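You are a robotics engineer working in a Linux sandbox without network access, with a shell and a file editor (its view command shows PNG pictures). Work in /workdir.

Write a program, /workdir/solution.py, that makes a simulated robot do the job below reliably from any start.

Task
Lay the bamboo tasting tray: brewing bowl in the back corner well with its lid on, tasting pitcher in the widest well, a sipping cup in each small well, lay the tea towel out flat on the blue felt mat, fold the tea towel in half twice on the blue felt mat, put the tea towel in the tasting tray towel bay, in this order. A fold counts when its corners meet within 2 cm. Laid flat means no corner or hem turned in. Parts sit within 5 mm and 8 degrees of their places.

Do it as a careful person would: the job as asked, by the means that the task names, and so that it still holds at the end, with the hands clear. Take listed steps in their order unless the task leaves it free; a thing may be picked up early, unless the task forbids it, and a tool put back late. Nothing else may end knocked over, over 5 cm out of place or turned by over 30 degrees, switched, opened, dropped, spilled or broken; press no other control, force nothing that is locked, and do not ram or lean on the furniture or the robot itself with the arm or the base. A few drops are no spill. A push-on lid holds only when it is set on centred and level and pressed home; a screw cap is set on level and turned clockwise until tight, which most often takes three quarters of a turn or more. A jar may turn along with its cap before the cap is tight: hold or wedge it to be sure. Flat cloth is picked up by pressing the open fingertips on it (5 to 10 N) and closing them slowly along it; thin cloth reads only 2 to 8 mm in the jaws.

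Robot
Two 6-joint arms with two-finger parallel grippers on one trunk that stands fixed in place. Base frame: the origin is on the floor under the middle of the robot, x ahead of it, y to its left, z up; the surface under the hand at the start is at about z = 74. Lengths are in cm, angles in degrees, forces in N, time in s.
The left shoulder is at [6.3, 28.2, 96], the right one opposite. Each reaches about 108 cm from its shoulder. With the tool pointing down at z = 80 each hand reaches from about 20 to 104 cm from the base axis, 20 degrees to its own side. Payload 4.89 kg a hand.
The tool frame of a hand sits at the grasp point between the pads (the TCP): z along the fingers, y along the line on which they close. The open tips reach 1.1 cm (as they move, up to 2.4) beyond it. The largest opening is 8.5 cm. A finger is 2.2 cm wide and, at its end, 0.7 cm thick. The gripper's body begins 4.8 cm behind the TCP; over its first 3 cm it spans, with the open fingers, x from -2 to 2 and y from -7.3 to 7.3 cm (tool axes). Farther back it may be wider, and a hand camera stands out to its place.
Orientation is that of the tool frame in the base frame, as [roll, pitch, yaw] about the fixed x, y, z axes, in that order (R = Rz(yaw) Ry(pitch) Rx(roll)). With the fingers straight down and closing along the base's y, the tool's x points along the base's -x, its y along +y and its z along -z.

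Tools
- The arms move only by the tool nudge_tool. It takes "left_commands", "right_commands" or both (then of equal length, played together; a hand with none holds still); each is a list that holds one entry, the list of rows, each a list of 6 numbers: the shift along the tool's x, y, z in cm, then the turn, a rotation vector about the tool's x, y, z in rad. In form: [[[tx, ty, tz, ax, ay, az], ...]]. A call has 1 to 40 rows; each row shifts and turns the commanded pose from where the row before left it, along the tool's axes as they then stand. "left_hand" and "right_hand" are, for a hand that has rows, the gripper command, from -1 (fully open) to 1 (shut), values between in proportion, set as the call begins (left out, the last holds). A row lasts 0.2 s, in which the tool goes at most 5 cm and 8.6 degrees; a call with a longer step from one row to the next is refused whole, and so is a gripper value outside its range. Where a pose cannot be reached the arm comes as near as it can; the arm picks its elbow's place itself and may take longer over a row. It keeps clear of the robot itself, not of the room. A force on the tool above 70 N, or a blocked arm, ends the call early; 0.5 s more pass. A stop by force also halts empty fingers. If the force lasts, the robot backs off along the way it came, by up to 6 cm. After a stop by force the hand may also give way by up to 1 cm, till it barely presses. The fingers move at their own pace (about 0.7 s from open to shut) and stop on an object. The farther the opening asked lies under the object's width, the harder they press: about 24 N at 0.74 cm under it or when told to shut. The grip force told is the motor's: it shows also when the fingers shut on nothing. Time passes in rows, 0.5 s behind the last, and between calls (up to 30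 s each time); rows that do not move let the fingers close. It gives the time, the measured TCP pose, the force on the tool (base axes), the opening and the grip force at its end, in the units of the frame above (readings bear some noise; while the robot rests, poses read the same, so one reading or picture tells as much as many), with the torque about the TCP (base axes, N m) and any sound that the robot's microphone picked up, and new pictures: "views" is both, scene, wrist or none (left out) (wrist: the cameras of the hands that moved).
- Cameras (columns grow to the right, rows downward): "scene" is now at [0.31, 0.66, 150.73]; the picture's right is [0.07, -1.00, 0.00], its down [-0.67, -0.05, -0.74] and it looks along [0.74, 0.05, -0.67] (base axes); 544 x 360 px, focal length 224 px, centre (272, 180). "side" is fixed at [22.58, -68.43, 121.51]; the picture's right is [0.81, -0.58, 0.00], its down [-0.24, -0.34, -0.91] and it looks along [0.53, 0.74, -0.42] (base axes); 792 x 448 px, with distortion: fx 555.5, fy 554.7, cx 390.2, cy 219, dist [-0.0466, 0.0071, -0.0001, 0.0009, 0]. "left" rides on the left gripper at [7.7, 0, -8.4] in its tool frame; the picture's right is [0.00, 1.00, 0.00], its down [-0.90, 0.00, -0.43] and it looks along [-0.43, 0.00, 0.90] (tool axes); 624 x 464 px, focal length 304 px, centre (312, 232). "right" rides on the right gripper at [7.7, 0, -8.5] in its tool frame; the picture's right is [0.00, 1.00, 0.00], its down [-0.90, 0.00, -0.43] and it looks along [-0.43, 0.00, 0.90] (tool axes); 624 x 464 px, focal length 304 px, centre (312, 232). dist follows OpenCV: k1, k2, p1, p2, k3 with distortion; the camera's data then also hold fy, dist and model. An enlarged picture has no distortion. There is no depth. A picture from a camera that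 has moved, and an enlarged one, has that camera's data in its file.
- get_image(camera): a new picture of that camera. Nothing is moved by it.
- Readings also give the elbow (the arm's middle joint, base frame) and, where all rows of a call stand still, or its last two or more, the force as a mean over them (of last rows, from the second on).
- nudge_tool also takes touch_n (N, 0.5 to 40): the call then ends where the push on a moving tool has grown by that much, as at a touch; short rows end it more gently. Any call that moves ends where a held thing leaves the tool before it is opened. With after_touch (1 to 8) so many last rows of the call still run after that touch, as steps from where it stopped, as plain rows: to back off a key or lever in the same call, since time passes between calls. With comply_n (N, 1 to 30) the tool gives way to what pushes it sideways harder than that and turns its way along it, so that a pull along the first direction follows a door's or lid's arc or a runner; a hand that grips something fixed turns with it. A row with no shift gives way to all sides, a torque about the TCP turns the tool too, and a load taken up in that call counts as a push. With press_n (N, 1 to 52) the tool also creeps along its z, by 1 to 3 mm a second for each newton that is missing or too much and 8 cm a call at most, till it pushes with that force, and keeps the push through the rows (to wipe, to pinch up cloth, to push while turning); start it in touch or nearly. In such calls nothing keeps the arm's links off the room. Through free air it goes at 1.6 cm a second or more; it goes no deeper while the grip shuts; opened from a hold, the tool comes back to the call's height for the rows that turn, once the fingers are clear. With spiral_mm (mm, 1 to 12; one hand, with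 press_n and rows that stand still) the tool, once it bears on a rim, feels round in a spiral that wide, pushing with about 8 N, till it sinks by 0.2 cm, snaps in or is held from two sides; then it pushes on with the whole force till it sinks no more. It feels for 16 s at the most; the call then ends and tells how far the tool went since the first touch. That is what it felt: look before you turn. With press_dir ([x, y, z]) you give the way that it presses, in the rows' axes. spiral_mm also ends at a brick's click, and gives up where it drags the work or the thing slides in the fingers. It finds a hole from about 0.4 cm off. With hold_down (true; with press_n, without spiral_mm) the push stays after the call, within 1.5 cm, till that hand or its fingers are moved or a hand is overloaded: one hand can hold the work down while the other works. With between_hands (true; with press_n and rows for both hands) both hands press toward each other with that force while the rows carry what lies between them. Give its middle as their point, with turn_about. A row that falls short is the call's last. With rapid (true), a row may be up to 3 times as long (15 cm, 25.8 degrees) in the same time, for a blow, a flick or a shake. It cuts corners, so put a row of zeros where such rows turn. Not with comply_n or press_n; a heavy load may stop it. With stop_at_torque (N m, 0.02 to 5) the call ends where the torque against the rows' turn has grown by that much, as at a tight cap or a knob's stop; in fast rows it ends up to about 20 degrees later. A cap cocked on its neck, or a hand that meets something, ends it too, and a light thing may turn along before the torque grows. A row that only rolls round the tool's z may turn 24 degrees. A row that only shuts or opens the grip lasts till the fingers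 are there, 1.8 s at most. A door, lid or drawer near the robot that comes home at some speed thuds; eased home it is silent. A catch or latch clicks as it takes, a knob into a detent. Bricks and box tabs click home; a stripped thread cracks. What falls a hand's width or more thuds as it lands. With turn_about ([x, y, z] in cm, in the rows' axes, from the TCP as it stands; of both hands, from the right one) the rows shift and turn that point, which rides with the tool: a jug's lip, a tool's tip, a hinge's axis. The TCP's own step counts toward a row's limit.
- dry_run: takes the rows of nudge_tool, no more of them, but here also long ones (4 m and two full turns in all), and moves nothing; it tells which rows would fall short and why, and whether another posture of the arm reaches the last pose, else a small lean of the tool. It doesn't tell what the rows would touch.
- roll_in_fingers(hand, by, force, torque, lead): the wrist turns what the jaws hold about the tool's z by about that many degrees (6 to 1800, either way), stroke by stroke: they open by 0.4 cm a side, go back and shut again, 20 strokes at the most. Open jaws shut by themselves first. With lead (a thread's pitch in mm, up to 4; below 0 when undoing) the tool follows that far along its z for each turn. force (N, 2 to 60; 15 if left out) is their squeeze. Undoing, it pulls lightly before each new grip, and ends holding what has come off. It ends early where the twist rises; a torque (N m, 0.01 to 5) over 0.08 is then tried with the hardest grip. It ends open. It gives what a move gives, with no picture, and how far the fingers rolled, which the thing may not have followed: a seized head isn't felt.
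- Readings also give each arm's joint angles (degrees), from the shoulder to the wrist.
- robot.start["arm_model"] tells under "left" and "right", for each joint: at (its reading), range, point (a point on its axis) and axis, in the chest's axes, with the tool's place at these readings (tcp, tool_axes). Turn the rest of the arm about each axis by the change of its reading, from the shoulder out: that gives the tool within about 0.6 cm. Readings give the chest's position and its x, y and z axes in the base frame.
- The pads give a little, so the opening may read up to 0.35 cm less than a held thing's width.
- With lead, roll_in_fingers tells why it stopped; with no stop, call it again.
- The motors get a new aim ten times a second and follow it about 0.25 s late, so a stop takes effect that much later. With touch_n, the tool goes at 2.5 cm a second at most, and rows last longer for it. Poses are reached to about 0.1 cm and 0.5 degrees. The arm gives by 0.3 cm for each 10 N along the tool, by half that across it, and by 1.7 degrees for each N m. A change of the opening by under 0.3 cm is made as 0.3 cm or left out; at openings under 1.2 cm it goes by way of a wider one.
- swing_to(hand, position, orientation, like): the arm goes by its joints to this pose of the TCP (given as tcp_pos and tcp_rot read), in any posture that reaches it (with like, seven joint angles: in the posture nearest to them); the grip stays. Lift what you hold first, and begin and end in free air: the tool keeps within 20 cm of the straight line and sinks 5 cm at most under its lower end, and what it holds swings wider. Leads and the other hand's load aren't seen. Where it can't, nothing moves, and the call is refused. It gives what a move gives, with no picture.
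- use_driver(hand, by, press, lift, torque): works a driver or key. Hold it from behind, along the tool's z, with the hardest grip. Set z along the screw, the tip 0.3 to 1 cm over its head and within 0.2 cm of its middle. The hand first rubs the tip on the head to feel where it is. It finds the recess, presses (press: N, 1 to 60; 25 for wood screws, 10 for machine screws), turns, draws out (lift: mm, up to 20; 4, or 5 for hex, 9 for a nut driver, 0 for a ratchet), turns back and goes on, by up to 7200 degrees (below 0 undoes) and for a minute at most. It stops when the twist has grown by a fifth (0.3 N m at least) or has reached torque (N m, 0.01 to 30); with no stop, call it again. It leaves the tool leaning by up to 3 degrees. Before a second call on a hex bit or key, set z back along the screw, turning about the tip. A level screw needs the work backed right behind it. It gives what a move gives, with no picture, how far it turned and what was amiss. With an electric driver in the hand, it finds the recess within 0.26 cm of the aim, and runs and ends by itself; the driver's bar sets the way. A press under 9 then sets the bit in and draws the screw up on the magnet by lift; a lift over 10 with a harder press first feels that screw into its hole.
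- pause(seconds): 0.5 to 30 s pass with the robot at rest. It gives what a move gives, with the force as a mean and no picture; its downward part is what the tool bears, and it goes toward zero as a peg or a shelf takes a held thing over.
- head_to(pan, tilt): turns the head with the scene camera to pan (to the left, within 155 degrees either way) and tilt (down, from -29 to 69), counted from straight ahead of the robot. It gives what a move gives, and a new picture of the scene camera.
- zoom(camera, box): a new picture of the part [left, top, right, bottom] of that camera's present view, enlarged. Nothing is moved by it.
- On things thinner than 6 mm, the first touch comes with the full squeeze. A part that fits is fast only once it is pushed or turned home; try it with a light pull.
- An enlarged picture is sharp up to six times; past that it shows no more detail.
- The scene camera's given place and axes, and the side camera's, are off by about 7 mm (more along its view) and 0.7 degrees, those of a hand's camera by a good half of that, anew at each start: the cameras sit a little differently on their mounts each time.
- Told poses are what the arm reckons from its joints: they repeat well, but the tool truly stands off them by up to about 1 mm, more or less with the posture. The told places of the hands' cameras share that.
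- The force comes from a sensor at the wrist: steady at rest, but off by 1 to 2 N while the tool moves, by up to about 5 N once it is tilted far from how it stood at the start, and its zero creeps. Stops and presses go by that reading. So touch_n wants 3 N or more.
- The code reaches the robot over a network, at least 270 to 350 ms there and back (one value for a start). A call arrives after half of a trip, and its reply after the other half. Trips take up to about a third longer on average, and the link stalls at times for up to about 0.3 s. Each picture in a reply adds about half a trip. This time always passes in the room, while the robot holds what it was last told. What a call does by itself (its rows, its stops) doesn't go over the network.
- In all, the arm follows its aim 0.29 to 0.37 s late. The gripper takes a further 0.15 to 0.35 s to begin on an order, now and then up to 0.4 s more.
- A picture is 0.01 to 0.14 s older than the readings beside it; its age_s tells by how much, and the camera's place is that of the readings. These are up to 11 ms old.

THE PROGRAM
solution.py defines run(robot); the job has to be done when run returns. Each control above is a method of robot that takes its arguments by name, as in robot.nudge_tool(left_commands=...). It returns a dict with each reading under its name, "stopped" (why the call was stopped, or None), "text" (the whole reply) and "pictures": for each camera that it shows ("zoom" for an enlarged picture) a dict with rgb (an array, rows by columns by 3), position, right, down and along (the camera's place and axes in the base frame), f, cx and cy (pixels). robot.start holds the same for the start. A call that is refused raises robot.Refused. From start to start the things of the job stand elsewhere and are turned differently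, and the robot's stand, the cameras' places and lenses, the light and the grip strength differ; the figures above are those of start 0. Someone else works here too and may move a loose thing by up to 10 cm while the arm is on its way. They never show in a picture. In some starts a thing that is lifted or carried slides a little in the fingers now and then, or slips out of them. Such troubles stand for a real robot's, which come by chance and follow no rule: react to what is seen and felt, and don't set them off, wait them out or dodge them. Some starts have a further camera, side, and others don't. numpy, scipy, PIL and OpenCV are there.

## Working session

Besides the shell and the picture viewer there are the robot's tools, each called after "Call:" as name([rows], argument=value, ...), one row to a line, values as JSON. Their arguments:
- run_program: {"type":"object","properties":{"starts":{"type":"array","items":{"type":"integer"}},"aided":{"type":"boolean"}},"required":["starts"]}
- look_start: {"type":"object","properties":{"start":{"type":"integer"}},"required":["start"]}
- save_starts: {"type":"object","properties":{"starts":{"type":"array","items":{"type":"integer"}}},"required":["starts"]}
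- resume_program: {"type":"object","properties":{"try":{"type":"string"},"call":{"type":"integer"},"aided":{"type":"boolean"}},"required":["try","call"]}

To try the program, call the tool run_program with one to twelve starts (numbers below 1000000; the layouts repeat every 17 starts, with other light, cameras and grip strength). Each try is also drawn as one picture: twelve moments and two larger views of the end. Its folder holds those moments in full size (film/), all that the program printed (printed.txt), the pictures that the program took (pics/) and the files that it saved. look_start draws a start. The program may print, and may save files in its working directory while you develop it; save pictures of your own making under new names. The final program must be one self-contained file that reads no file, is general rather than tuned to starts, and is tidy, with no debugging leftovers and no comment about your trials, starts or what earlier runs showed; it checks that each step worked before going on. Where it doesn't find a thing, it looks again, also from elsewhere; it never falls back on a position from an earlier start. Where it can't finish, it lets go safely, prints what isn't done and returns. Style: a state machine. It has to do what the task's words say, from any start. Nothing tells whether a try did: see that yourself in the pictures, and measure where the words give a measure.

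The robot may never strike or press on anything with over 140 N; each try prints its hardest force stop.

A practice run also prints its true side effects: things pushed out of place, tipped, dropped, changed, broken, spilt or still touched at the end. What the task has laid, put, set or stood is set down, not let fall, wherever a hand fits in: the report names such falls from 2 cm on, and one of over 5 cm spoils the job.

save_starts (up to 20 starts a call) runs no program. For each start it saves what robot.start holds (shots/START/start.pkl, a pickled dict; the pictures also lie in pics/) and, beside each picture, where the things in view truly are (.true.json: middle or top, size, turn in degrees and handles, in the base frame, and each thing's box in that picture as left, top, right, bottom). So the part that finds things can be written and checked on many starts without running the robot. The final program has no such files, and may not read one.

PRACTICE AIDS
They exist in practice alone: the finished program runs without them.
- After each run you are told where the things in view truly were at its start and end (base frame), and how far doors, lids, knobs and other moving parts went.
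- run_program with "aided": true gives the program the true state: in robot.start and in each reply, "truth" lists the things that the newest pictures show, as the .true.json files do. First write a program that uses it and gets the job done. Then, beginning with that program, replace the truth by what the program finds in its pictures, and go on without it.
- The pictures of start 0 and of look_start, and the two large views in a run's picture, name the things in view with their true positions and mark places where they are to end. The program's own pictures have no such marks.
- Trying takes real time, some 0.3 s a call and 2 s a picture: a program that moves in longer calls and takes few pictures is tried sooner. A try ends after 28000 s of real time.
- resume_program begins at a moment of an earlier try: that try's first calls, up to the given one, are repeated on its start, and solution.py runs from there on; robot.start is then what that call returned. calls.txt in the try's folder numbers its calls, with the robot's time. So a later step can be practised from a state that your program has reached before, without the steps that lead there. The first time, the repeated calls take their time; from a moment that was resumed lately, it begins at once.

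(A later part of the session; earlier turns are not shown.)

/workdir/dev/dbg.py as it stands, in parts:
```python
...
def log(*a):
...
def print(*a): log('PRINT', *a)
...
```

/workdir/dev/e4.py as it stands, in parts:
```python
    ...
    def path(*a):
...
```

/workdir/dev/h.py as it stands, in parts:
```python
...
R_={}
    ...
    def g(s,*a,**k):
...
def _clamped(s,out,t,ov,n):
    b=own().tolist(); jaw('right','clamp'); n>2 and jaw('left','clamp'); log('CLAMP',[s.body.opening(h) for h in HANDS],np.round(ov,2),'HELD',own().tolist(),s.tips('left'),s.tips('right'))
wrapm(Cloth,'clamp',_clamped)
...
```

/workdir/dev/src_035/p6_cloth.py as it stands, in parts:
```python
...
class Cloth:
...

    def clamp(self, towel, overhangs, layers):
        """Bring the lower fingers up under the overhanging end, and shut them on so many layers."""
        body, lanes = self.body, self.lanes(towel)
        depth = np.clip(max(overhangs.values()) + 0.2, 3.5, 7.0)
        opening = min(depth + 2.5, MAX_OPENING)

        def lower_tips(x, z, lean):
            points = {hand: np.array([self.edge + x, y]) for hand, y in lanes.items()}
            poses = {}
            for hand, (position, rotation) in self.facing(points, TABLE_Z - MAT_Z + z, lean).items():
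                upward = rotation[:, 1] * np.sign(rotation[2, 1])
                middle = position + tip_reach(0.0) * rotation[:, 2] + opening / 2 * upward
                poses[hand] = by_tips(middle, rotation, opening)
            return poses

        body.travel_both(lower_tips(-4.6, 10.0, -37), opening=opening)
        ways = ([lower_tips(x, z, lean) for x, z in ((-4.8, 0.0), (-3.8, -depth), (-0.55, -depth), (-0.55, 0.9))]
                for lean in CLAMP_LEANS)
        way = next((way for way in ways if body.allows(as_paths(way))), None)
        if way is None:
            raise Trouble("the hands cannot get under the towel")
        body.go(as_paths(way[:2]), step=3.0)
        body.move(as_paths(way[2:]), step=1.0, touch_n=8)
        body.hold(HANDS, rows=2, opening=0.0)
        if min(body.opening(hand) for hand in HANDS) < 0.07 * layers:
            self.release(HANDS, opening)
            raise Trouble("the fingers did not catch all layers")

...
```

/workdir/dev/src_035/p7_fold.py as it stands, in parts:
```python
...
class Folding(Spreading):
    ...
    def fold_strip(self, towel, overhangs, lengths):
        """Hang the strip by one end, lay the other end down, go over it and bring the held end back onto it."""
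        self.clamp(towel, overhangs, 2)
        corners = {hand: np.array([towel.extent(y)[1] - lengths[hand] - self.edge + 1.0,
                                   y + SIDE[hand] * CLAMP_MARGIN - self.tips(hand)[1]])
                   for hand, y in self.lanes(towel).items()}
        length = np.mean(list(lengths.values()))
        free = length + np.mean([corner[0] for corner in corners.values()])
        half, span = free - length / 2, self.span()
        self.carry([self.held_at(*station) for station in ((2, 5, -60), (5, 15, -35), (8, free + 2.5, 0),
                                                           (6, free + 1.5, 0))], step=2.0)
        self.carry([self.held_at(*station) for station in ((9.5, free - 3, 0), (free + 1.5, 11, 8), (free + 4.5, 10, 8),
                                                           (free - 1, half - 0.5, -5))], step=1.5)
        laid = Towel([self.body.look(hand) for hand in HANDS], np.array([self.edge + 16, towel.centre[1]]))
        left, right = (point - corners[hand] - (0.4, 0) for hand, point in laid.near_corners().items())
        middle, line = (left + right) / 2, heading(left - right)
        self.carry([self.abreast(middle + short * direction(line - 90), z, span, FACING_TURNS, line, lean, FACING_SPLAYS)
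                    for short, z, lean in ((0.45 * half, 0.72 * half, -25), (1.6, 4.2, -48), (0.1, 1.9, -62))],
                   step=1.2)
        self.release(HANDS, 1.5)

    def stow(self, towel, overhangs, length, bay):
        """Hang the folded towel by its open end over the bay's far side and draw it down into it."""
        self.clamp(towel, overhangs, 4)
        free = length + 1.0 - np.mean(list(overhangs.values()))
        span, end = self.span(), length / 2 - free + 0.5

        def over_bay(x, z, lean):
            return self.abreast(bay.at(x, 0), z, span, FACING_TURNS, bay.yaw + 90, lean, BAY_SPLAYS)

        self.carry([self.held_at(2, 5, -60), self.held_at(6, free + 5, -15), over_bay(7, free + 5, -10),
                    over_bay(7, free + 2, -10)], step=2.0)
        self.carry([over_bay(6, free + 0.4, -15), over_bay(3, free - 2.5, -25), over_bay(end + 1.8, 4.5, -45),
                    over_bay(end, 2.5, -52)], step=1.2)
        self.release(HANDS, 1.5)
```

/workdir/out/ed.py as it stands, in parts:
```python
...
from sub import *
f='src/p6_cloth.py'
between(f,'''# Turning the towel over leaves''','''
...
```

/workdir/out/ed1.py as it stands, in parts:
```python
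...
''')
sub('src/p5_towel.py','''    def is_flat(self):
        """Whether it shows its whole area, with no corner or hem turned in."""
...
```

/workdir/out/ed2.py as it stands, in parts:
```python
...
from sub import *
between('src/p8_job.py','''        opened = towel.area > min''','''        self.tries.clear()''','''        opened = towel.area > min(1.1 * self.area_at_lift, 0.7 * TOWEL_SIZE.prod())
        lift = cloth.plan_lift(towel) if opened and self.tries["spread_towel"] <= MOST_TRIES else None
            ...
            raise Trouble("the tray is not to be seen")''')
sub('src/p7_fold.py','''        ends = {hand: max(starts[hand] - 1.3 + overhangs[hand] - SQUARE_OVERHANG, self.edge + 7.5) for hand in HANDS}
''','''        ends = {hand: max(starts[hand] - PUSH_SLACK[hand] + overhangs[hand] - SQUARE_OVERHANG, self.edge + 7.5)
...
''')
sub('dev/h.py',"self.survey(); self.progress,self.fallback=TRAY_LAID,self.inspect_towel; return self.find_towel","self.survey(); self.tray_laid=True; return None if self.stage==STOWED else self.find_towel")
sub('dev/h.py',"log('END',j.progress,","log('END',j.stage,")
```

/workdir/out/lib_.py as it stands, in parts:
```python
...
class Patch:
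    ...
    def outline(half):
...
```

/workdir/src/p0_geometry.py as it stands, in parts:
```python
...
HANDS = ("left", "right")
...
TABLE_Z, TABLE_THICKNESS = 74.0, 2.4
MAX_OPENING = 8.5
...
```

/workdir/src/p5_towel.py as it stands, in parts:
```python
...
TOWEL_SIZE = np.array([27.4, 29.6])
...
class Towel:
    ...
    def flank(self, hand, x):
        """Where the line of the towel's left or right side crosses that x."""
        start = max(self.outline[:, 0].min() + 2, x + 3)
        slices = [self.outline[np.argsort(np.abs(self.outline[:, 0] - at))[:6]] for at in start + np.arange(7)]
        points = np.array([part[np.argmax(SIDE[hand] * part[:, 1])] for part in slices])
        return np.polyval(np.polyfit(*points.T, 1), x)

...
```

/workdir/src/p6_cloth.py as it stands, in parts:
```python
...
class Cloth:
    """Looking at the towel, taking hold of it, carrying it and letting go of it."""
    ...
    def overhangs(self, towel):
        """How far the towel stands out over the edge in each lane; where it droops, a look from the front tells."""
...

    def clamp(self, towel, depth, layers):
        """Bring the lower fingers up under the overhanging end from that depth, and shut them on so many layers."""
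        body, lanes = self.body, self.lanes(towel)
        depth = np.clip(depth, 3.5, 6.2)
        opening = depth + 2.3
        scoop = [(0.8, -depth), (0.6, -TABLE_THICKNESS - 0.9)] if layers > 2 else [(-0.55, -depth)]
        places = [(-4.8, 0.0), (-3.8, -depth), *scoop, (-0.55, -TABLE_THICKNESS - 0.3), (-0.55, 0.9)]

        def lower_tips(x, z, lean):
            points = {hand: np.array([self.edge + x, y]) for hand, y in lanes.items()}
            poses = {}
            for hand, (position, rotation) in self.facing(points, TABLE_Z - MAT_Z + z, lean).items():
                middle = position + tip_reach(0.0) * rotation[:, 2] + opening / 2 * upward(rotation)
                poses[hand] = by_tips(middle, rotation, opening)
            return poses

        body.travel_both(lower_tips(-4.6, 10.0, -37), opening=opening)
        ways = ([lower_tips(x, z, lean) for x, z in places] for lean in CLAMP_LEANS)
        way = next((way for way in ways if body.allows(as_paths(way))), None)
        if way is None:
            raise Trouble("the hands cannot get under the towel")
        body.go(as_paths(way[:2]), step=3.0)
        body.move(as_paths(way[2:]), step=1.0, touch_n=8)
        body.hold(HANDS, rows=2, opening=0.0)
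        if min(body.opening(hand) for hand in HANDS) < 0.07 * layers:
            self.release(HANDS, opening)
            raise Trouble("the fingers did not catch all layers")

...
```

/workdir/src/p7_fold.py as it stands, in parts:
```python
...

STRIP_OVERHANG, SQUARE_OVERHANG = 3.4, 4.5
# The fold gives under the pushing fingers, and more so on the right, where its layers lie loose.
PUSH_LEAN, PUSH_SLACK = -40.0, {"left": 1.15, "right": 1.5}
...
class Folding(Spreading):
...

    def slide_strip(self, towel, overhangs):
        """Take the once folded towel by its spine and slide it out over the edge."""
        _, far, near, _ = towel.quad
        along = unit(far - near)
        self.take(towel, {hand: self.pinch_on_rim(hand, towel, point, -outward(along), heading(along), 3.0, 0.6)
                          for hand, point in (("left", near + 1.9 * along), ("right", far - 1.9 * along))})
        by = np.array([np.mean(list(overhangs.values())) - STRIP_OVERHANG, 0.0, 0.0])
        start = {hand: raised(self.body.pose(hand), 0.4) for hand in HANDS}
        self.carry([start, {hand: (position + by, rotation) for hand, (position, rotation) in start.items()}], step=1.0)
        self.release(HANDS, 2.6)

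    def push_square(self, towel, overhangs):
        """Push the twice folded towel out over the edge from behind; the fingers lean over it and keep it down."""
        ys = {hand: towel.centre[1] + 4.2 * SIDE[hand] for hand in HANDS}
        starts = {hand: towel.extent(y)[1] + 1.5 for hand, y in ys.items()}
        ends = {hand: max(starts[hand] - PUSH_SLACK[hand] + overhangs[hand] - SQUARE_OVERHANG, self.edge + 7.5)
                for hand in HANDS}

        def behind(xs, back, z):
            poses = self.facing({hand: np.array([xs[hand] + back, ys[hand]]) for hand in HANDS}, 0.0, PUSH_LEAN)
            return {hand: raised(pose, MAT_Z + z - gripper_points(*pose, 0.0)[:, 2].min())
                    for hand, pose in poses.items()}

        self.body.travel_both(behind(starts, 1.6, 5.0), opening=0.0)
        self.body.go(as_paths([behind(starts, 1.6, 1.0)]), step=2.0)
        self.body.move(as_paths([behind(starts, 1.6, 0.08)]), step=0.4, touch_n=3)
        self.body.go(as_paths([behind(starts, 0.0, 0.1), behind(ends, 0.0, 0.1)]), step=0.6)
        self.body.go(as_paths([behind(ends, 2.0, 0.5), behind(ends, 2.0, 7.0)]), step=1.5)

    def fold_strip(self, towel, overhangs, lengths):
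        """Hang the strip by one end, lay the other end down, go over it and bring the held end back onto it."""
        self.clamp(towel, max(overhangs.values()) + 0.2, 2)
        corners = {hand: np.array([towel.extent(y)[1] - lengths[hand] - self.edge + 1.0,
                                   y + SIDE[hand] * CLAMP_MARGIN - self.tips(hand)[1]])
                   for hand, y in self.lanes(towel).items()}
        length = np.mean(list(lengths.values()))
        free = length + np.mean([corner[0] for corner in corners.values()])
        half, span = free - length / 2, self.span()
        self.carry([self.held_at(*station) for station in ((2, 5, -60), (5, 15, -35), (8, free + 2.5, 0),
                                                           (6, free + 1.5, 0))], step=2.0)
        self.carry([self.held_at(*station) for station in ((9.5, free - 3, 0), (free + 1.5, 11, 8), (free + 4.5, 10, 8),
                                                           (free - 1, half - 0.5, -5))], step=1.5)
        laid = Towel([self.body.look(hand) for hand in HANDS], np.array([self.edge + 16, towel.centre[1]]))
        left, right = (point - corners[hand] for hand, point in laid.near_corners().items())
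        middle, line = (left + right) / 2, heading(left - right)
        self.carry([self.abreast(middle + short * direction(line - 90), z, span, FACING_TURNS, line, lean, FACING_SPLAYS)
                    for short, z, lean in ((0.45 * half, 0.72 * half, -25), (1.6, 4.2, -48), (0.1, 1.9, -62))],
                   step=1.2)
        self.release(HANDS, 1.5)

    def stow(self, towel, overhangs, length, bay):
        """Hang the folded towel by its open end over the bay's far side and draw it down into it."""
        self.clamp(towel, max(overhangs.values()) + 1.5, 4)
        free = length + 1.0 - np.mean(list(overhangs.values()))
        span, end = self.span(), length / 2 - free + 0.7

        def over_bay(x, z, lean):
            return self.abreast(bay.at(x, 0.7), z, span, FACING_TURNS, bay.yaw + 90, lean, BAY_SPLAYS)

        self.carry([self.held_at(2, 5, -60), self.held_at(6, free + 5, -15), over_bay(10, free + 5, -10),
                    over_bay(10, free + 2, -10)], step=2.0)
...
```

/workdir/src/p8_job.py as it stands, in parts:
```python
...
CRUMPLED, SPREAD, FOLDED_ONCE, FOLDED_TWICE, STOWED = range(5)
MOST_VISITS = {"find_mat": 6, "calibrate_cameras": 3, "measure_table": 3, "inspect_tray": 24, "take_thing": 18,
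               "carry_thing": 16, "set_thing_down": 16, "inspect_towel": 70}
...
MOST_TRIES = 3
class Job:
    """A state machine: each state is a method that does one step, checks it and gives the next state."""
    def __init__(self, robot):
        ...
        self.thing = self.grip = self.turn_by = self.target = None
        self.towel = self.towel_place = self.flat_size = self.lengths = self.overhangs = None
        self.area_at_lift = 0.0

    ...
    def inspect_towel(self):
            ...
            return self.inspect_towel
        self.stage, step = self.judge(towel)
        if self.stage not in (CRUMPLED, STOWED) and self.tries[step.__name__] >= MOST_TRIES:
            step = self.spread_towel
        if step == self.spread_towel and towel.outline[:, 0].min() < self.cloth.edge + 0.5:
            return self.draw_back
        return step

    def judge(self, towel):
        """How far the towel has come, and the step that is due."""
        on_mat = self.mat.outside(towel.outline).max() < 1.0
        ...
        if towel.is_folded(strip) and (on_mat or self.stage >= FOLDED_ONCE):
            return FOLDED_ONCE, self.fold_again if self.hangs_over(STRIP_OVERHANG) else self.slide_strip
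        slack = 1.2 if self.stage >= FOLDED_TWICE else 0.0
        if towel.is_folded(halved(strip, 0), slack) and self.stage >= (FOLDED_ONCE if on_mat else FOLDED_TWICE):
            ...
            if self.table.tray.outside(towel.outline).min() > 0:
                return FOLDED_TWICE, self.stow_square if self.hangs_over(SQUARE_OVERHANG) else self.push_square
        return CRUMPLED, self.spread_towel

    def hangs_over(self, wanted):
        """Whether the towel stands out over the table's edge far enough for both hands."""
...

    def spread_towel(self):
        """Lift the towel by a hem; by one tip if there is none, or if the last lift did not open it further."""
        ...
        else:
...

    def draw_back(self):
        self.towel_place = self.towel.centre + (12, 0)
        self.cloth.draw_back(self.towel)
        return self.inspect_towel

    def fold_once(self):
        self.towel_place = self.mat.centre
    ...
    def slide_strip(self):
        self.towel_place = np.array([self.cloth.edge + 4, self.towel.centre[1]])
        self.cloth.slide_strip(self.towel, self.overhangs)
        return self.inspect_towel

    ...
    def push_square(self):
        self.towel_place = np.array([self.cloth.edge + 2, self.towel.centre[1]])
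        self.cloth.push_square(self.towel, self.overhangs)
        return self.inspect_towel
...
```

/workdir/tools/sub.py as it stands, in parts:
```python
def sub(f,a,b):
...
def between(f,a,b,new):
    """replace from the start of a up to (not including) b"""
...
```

View /workdir/out/m.png

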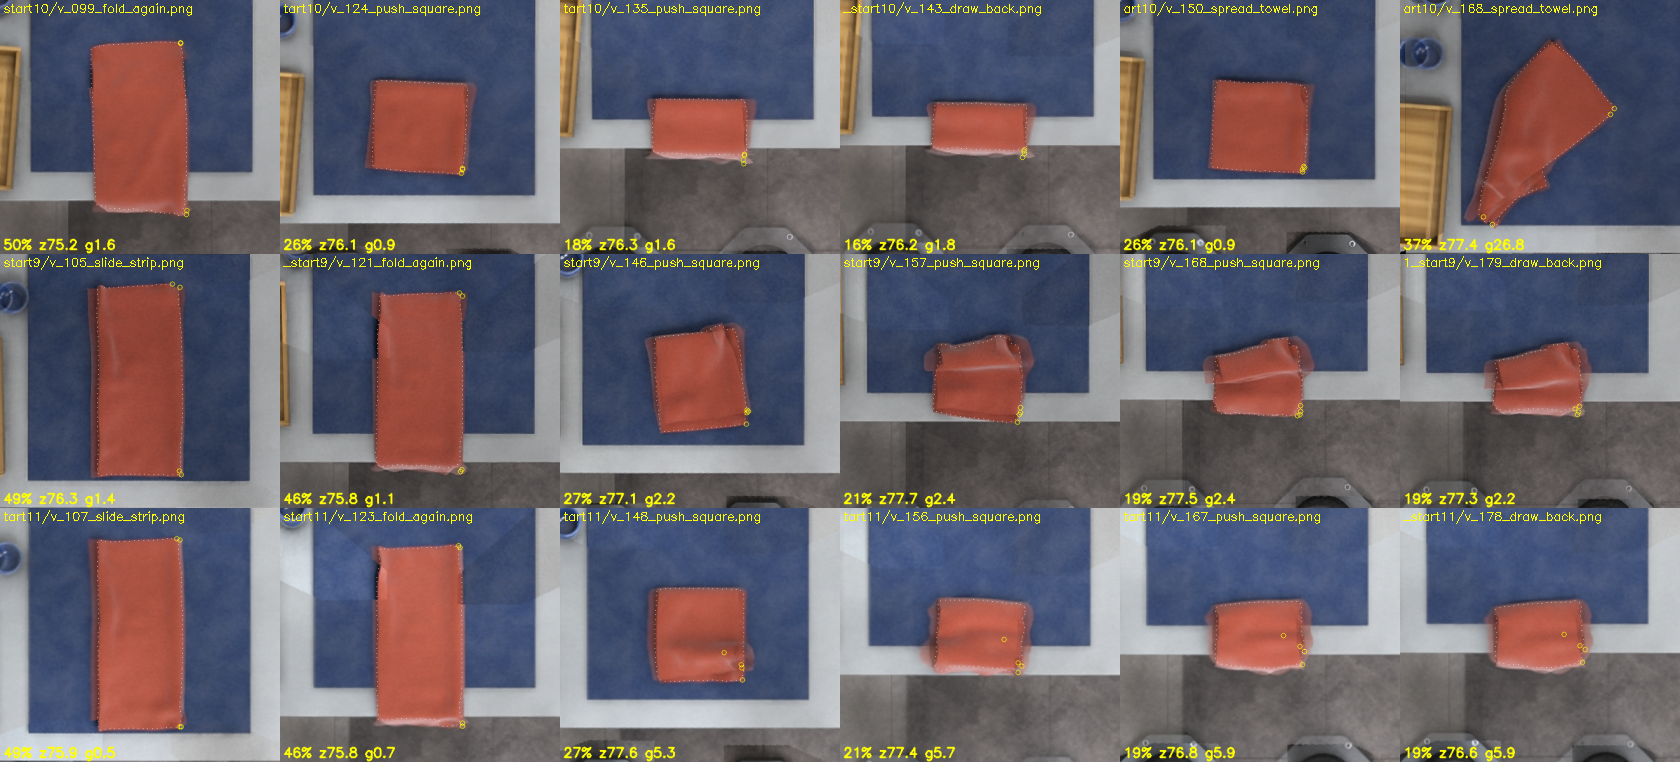

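```bash
cd /workdir && cat > out/t36.py <<'E'
import sys,re,glob,ast,numpy as np
from itertools import combinations
rows=[]
for run in sys.argv[1:]:
  for d in sorted(glob.glob(f'/workdir/runs/{run}_start*'),key=lambda d:int(d.split('start')[1])):
    try: L=open(d+'/log.txt').read().replace('np.float64','').split('\n')
    except OSError: continue
    o=None;st='';cur=None;turned=False
    for l in L:
        m=re.match(r'LOOK \d+ (\w+) area (\d+) \[.*?\] \S+ \[\s*([\d.]+)\s+([\d.]+)\s*\] fill (\S+) (\w+) max (\S+) (\S+) (\S+) \{.*\} (\[\[.*\]\])',l)
        if m:
            st=m[1]; O=np.array(ast.literal_eval(m[10]))
            if st=='slide_strip': turned=float(m[3])>29
            if cur and st=='push_square':
                idx=cur['idx']; rest=[i for i in range(4) if i not in idx]
                cur['off']=O[idx,0].mean()-O[rest,0].mean(); cur['g']=max(np.linalg.norm(a-b) for a,b in combinations(O,2)); rows.append(cur); cur=None
        elif l.startswith('OVER'):
            m=re.match(r'OVER \[(.*?)\] top \[(.*?)\] far \[(.*?)\]',l); o=[[float(x) for x in g.split()] for g in m.groups()]
        elif l.startswith('CLAMP') and st=='fold_again':
            H=np.array(ast.literal_eval(l[l.index('HELD')+5:l.index(']]')+2])); idx=np.argsort(H[:,0])[:2]; tip=float(re.findall(r'\[\s*([\d.]+)\s+\S+\s+\S+\s*\]',l.split(']]')[1])[1])
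            cur=dict(n=run+'/'+d.split('start')[1],t=turned,o=o,bite=np.sort(tip-H[idx,0]),idx=list(idx))
for r in sorted(rows,key=lambda r:(r['t'],r['o'][2][1])): print(r['n'].ljust(7),'T' if r['t'] else ' ','far %.1f %.1f'%tuple(r['o'][2]),'top %.1f %.1f'%tuple(r['o'][1]),'front %.1f %.1f'%tuple(r['o'][0]),'bite %.1f %.1f'%tuple(r['bite']),'err %+.1f'%(r['bite'].mean()-(r['o'][2][1]-1)),'off %+.1f g%.1f'%(r['off'],r['g']))
E
python3 out/t36.py 038 039 041; grep -A9 "LOOK 124" runs/041_start10/log.txt | grep -v "tw \[" | cut -c1-200
```

```text
038/93    far 2.7 2.5 top 1.6 2.4 front 3.1 3.1 bite 0.0 1.5 err -0.7 off -0.2 g1.4
038/89    far 2.5 2.6 top 1.4 2.0 front 3.4 3.0 bite 1.1 1.8 err -0.1 off -0.2 g1.4
041/2     far 2.4 2.6 top 1.6 2.2 front 3.2 3.2 bite 1.2 1.8 err -0.1 off -0.2 g1.3
038/88    far 2.7 2.6 top 1.3 2.1 front 3.6 3.0 bite 1.3 1.8 err -0.1 off -0.3 g1.1
039/11    far 3.0 2.7 top 1.4 2.1 front 3.4 3.2 bite 1.2 1.5 err -0.4 off -0.2 g0.8
039/10    far 2.8 2.8 top 1.7 2.2 front 3.6 3.1 bite 0.8 1.5 err -0.6 off -0.6 g1.2
041/6     far 3.0 2.8 top 1.5 2.2 front 3.3 3.1 bite 1.4 1.8 err -0.2 off +0.1 g0.8
039/7     far 2.6 2.8 top 2.2 2.0 front 3.3 3.2 bite -2.4 1.7 err -2.2 off +5.6 g15.1
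039/0     far 3.2 2.8 top 2.1 2.5 front 3.5 3.0 bite 0.0 1.9 err -0.8 off +0.4 g2.4
041/4     far 3.2 2.8 top 1.2 2.2 front 3.4 3.3 bite 1.4 1.7 err -0.3 off -0.2 g0.7
038/95    far 3.0 2.9 top 1.4 1.8 front 3.4 3.0 bite 1.4 1.8 err -0.2 off -0.2 g1.0
038/94    far 3.0 2.9 top 1.4 2.2 front 3.6 3.2 bite 1.2 1.7 err -0.4 off -0.5 g0.9
038/91    far 3.0 2.9 top 1.6 2.0 front 3.5 3.2 bite 1.5 2.1 err -0.1 off -0.2 g1.0
041/8     far 2.9 2.9 top 1.5 2.3 front 3.3 3.2 bite 1.6 2.0 err -0.1 off -0.2 g0.8
038/87    far 3.1 2.9 top 1.3 1.9 front 3.2 3.1 bite 1.1 1.6 err -0.6 off +0.3 g1.2
038/92    far 2.9 2.9 top 1.7 2.2 front 3.2 3.2 bite 1.1 2.0 err -0.4 off +0.0 g1.2
039/2     far 3.0 2.9 top 1.4 2.3 front 3.4 3.1 bite 1.1 1.3 err -0.7 off +0.1 g1.0
038/93    far 3.0 3.0 top 1.3 2.0 front 3.2 3.2 bite 1.1 1.7 err -0.6 off +0.0 g1.1
041/10    far 3.0 3.0 top 1.4 2.3 front 3.5 3.2 bite 1.5 1.9 err -0.3 off -0.2 g0.9
041/0     far 3.2 3.0 top 1.7 2.6 front 3.5 3.1 bite 1.6 1.7 err -0.3 off -0.2 g0.8
038/90    far 3.1 3.0 top 1.1 1.9 front 3.4 3.3 bite 1.4 1.9 err -0.3 off -0.1 g1.1
038/86    far 3.0 3.0 top 1.1 2.0 front 3.3 3.3 bite 1.5 2.0 err -0.3 off -0.2 g1.1
039/6     far 3.4 3.0 top 1.3 2.2 front 3.4 3.1 bite -0.3 1.7 err -1.4 off +0.9 g3.0
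038/85    far 3.1 3.1 top 1.2 2.5 front 3.4 3.1 bite -0.4 1.8 err -1.4 off +0.9 g2.8
039/8     far 3.2 3.2 top 1.4 2.5 front 3.3 3.3 bite 1.6 1.9 err -0.4 off -0.3 g0.9
039/1     far 3.3 3.5 top 1.8 2.6 front 3.3 3.2 bite 0.4 2.1 err -1.2 off +1.0 g2.7
039/5     far 3.7 4.0 top 2.6 2.7 front 3.8 3.5 bite 2.4 2.5 err -0.5 off -0.2 g1.7
041/7   T far 3.0 2.9 top 0.8 1.9 front 3.2 3.3 bite 1.6 1.7 err -0.2 off +0.5 g1.0
039/9   T far 3.2 3.0 top 1.0 1.9 front 3.1 3.4 bite 0.9 1.2 err -1.0 off +0.4 g1.8
041/3   T far 3.3 3.0 top 0.3 0.4 front 2.9 3.2 bite 1.6 1.7 err -0.4 off -0.8 g1.1
041/1   T far 3.0 3.1 top 0.6 1.6 front 3.3 3.2 bite 1.3 1.6 err -0.7 off +0.8 g1.1
039/3   T far 3.3 3.1 top 0.6 0.7 front 3.0 3.1 bite 1.2 1.7 err -0.7 off +0.6 g1.0
041/11  T far 3.4 3.2 top 0.7 1.6 front 3.2 3.5 bite 1.2 1.2 err -1.0 off +0.0 g5.3
038/96  T far 3.3 3.2 top 0.6 1.4 front 3.1 3.4 bite 1.8 1.9 err -0.4 off -0.1 g1.1
041/9   T far 3.3 3.4 top 0.7 1.1 front 3.0 3.4 bite 1.7 2.0 err -0.5 off +0.8 g2.2
041/5   T far 3.5 3.4 top 0.6 0.6 front 3.0 3.4 bite 1.2 2.3 err -0.6 off +0.5 g1.7
LOOK 124 push_square area 207 [73.76 -4.91] -2.8 [14.2  14.74] fill 0.99 True max 0.9 0.26 76.1 {'01': 0.6, '02': 0.7, '03': 0.9, '12': 0.2, '13': 0.4, '23': 0.6} [[66.4, -11.5, 74.8], [67.0, -11.7, 7
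  [125 t=275.5 687s n=6 ] l [82.62, -0.07, 81.8] F[-0.3, 0.7, -1.0] w=0.0 g=29.2 r [82.31, -9.67, 81.83] F[0.2, -2.4, -2.3] w=0.0 g=32.2 
  [126 t=277.1 689s n=3 ] l [82.72, -0.15, 77.88] F[-1.2, 0.6, -0.5] w=0.0 g=28.4 r [82.26, -9.69, 77.88] F[0.3, -2.0, -2.0] w=0.0 g=32.9 
  [127 t=278.8 692s n=3 {'touch_n': 3}] l [82.7, -0.06, 76.88] F[-0.7, 0.7, 0.3] w=0.0 g=28.4 r [82.26, -9.57, 76.88] F[0.5, -1.9, -2.2] w=0.0 g=32.6 
  [128 t=285.3 718s n=27 ] l [66.88, -0.09, 76.89] F[-0.8, 0.8, -0.9] w=0.0 g=28.7 r [66.56, -9.61, 76.89] F[0.3, -1.3, -1.7] w=0.0 g=32.2 
  [129 t=287.7 727s n=7 ] l [68.89, -0.17, 83.83] F[-1.5, 0.7, -0.9] w=0.0 g=28.8 r [68.65, -9.7, 83.82] F[0.7, -1.9, -2.7] w=0.0 g=32.0 
  [130 t=290.1 732s n=7 ] l [58.35, 6.14, 103.34] F[-0.2, 0.1, -0.1] w=8.47 g=0.0 r [58.52, -16.02, 103.4] F[-0.7, -0.3, -0.4] w=8.51 g=0.0 
```

```bash
cd /workdir && python3 - <<'E'
import sys; sys.path.insert(0,'tools')
from sub import *
f='src/p6_cloth.py'
between(f,"    def clamp(self, towel, depth, layers):","        def lower_tips",'''    def clamp(self, towel, overhangs, layers):
        """Scoop the overhanging end up from under the table, and shut the fingers on so many layers."""
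        body, lanes = self.body, self.lanes(towel)
        opening = np.clip(2 * max(overhangs.values()) - 0.8, 6.0, MAX_OPENING)
        places = [(-4.8, 0.0), (-3.8, 1.8 - opening), (0.8, 1.8 - opening), (0.6, -TABLE_THICKNESS - 0.9),
                  (-0.55, -TABLE_THICKNESS - 0.3), (-0.55, 0.9)]

''')
f='src/p7_fold.py'
sub(f,"self.clamp(towel, max(overhangs.values()) + 0.2, 2)","self.clamp(towel, overhangs, 2)")
sub(f,"self.clamp(towel, max(overhangs.values()) + 1.5, 4)","self.clamp(towel, overhangs, 4)")
sub(f,"STRIP_OVERHANG, SQUARE_OVERHANG = 3.4, 4.5\n",'''# Along its length the cloth droops sooner than across it, so it is to stand out less.
STRIP_OVERHANGS, SQUARE_OVERHANG = (3.4, 2.8), 3.6
''')
sub(f,"def slide_strip(self, towel, overhangs):","def slide_strip(self, towel, overhangs, wanted):")
sub(f,"np.mean(list(overhangs.values())) - STRIP_OVERHANG,","np.mean(list(overhangs.values())) - wanted,")
sub(f,"def push_square(self, towel, overhangs):","def push_square(self, towel, overhangs, wanted):")
sub(f,"overhangs[hand] - SQUARE_OVERHANG, self.edge + 7.5)","overhangs[hand] - wanted, self.edge + 8.0)")
f='src/p5_towel.py'
sub(f,'''        start = max(self.outline[:, 0].min() + 2, x + 3)
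        slices = [self.outline[np.argsort(np.abs(self.outline[:, 0] - at))[:6]] for at in start + np.arange(7)]
''','''        xs = self.outline[:, 0]
        start = max(xs.min() + 2, x + 3)
        stop = np.clip(xs.max() - 2.5, start + 1, start + 6)
        slices = [self.outline[np.argsort(np.abs(xs - at))[:6]] for at in np.linspace(start, stop, 7)]
''')
f='src/p8_job.py'
between(f,"        self.stage, step = self.judge(towel)","    def judge",'''        stage, step = self.judge(towel)
        if stage not in (CRUMPLED, STOWED) and self.tries[step.__name__] >= MOST_TRIES:
            step = self.spread_towel
        if step == self.spread_towel and towel.outline[:, 0].min() < self.cloth.edge + 0.5:
            return self.draw_back
        self.stage = stage
        return step

''')
sub(f,'''            return FOLDED_ONCE, self.fold_again if self.hangs_over(STRIP_OVERHANG) else self.slide_strip
''','''            ready = self.hangs_over(np.interp(strip[0], TOWEL_SIZE, STRIP_OVERHANGS), self.fold_again)
            return FOLDED_ONCE, self.fold_again if ready else self.slide_strip
''')
sub(f,'''                return FOLDED_TWICE, self.stow_square if self.hangs_over(SQUARE_OVERHANG) else self.push_square
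''','''                ready = self.hangs_over(SQUARE_OVERHANG, self.stow_square)
                return FOLDED_TWICE, self.stow_square if ready else self.push_square
''')
between(f,"    def hangs_over(self, wanted):","    def spread_towel",'''    def hangs_over(self, wanted, step):
        """Whether the towel stands out over the table's edge far enough for a step; each miss asks for more."""
        self.overhangs = self.cloth.overhangs(self.towel)
        self.wanted = wanted + 0.5 * self.tries[step.__name__]
        return min(self.overhangs.values()) > self.wanted - 1.1

''')
sub(f,"self.cloth.slide_strip(self.towel, self.overhangs)","self.cloth.slide_strip(self.towel, self.overhangs, self.wanted)")
sub(f,"self.cloth.push_square(self.towel, self.overhangs)","self.cloth.push_square(self.towel, self.overhangs, self.wanted)")
sub(f,"self.lengths = self.overhangs = None","self.lengths = self.overhangs = self.wanted = None")
sub(f,'''        self.cloth.draw_back(self.towel)
''','''        self.cloth.draw_back(self.towel)
        if self.visits["draw_back"] == 1:
            self.tries.clear()
''')
s=open('dev/h.py').read()
s=s.replace("np.round(ov,2),","np.round(list(ov.values()),2),")
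open('dev/h.py','w').write(s)
E
cat > dev/x.py <<'E'
SKIP_TRAY=True
MOST_VISITS.update(spread_towel=2)
def side(name):
    r=R_['r']
    for h in HANDS:
        p=r.get_image(camera=h)['pictures'][h]; cv2.imwrite('s_%03d_%s_%s.png'%(r.n,name,h[0]),p['rgb'][...,::-1])
def variant(v,j):
    twice=v%3==1; log('VARIANT','twice' if twice else 'once')
    if twice: MOST_VISITS.update(spread_towel=3)
    jd=Job.judge
    def judge(s,t):
        st,step=jd(s,t)
        if twice and st==SPREAD and s.visits['spread_towel']==1: return CRUMPLED,s.spread_towel
        return st,step
    Job.judge=judge
    cl=Cloth.clamp
    def clamp(s,t,d,n):
        b=s.body; mv=b.move
        def move(paths,**k):
            if k.get('touch_n')==8:
                side('a%d'%n); out=mv(paths,**k); side('c%d'%n); out and log('NOTE','stop'); return out
            return mv(paths,**k)
        b.move=move
        try: return cl(s,t,d,n)
        finally: del b.move
    Cloth.clamp=clamp
E
tools/exp.sh dev/h.py dev/x.py
```

```text
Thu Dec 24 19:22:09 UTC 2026
```

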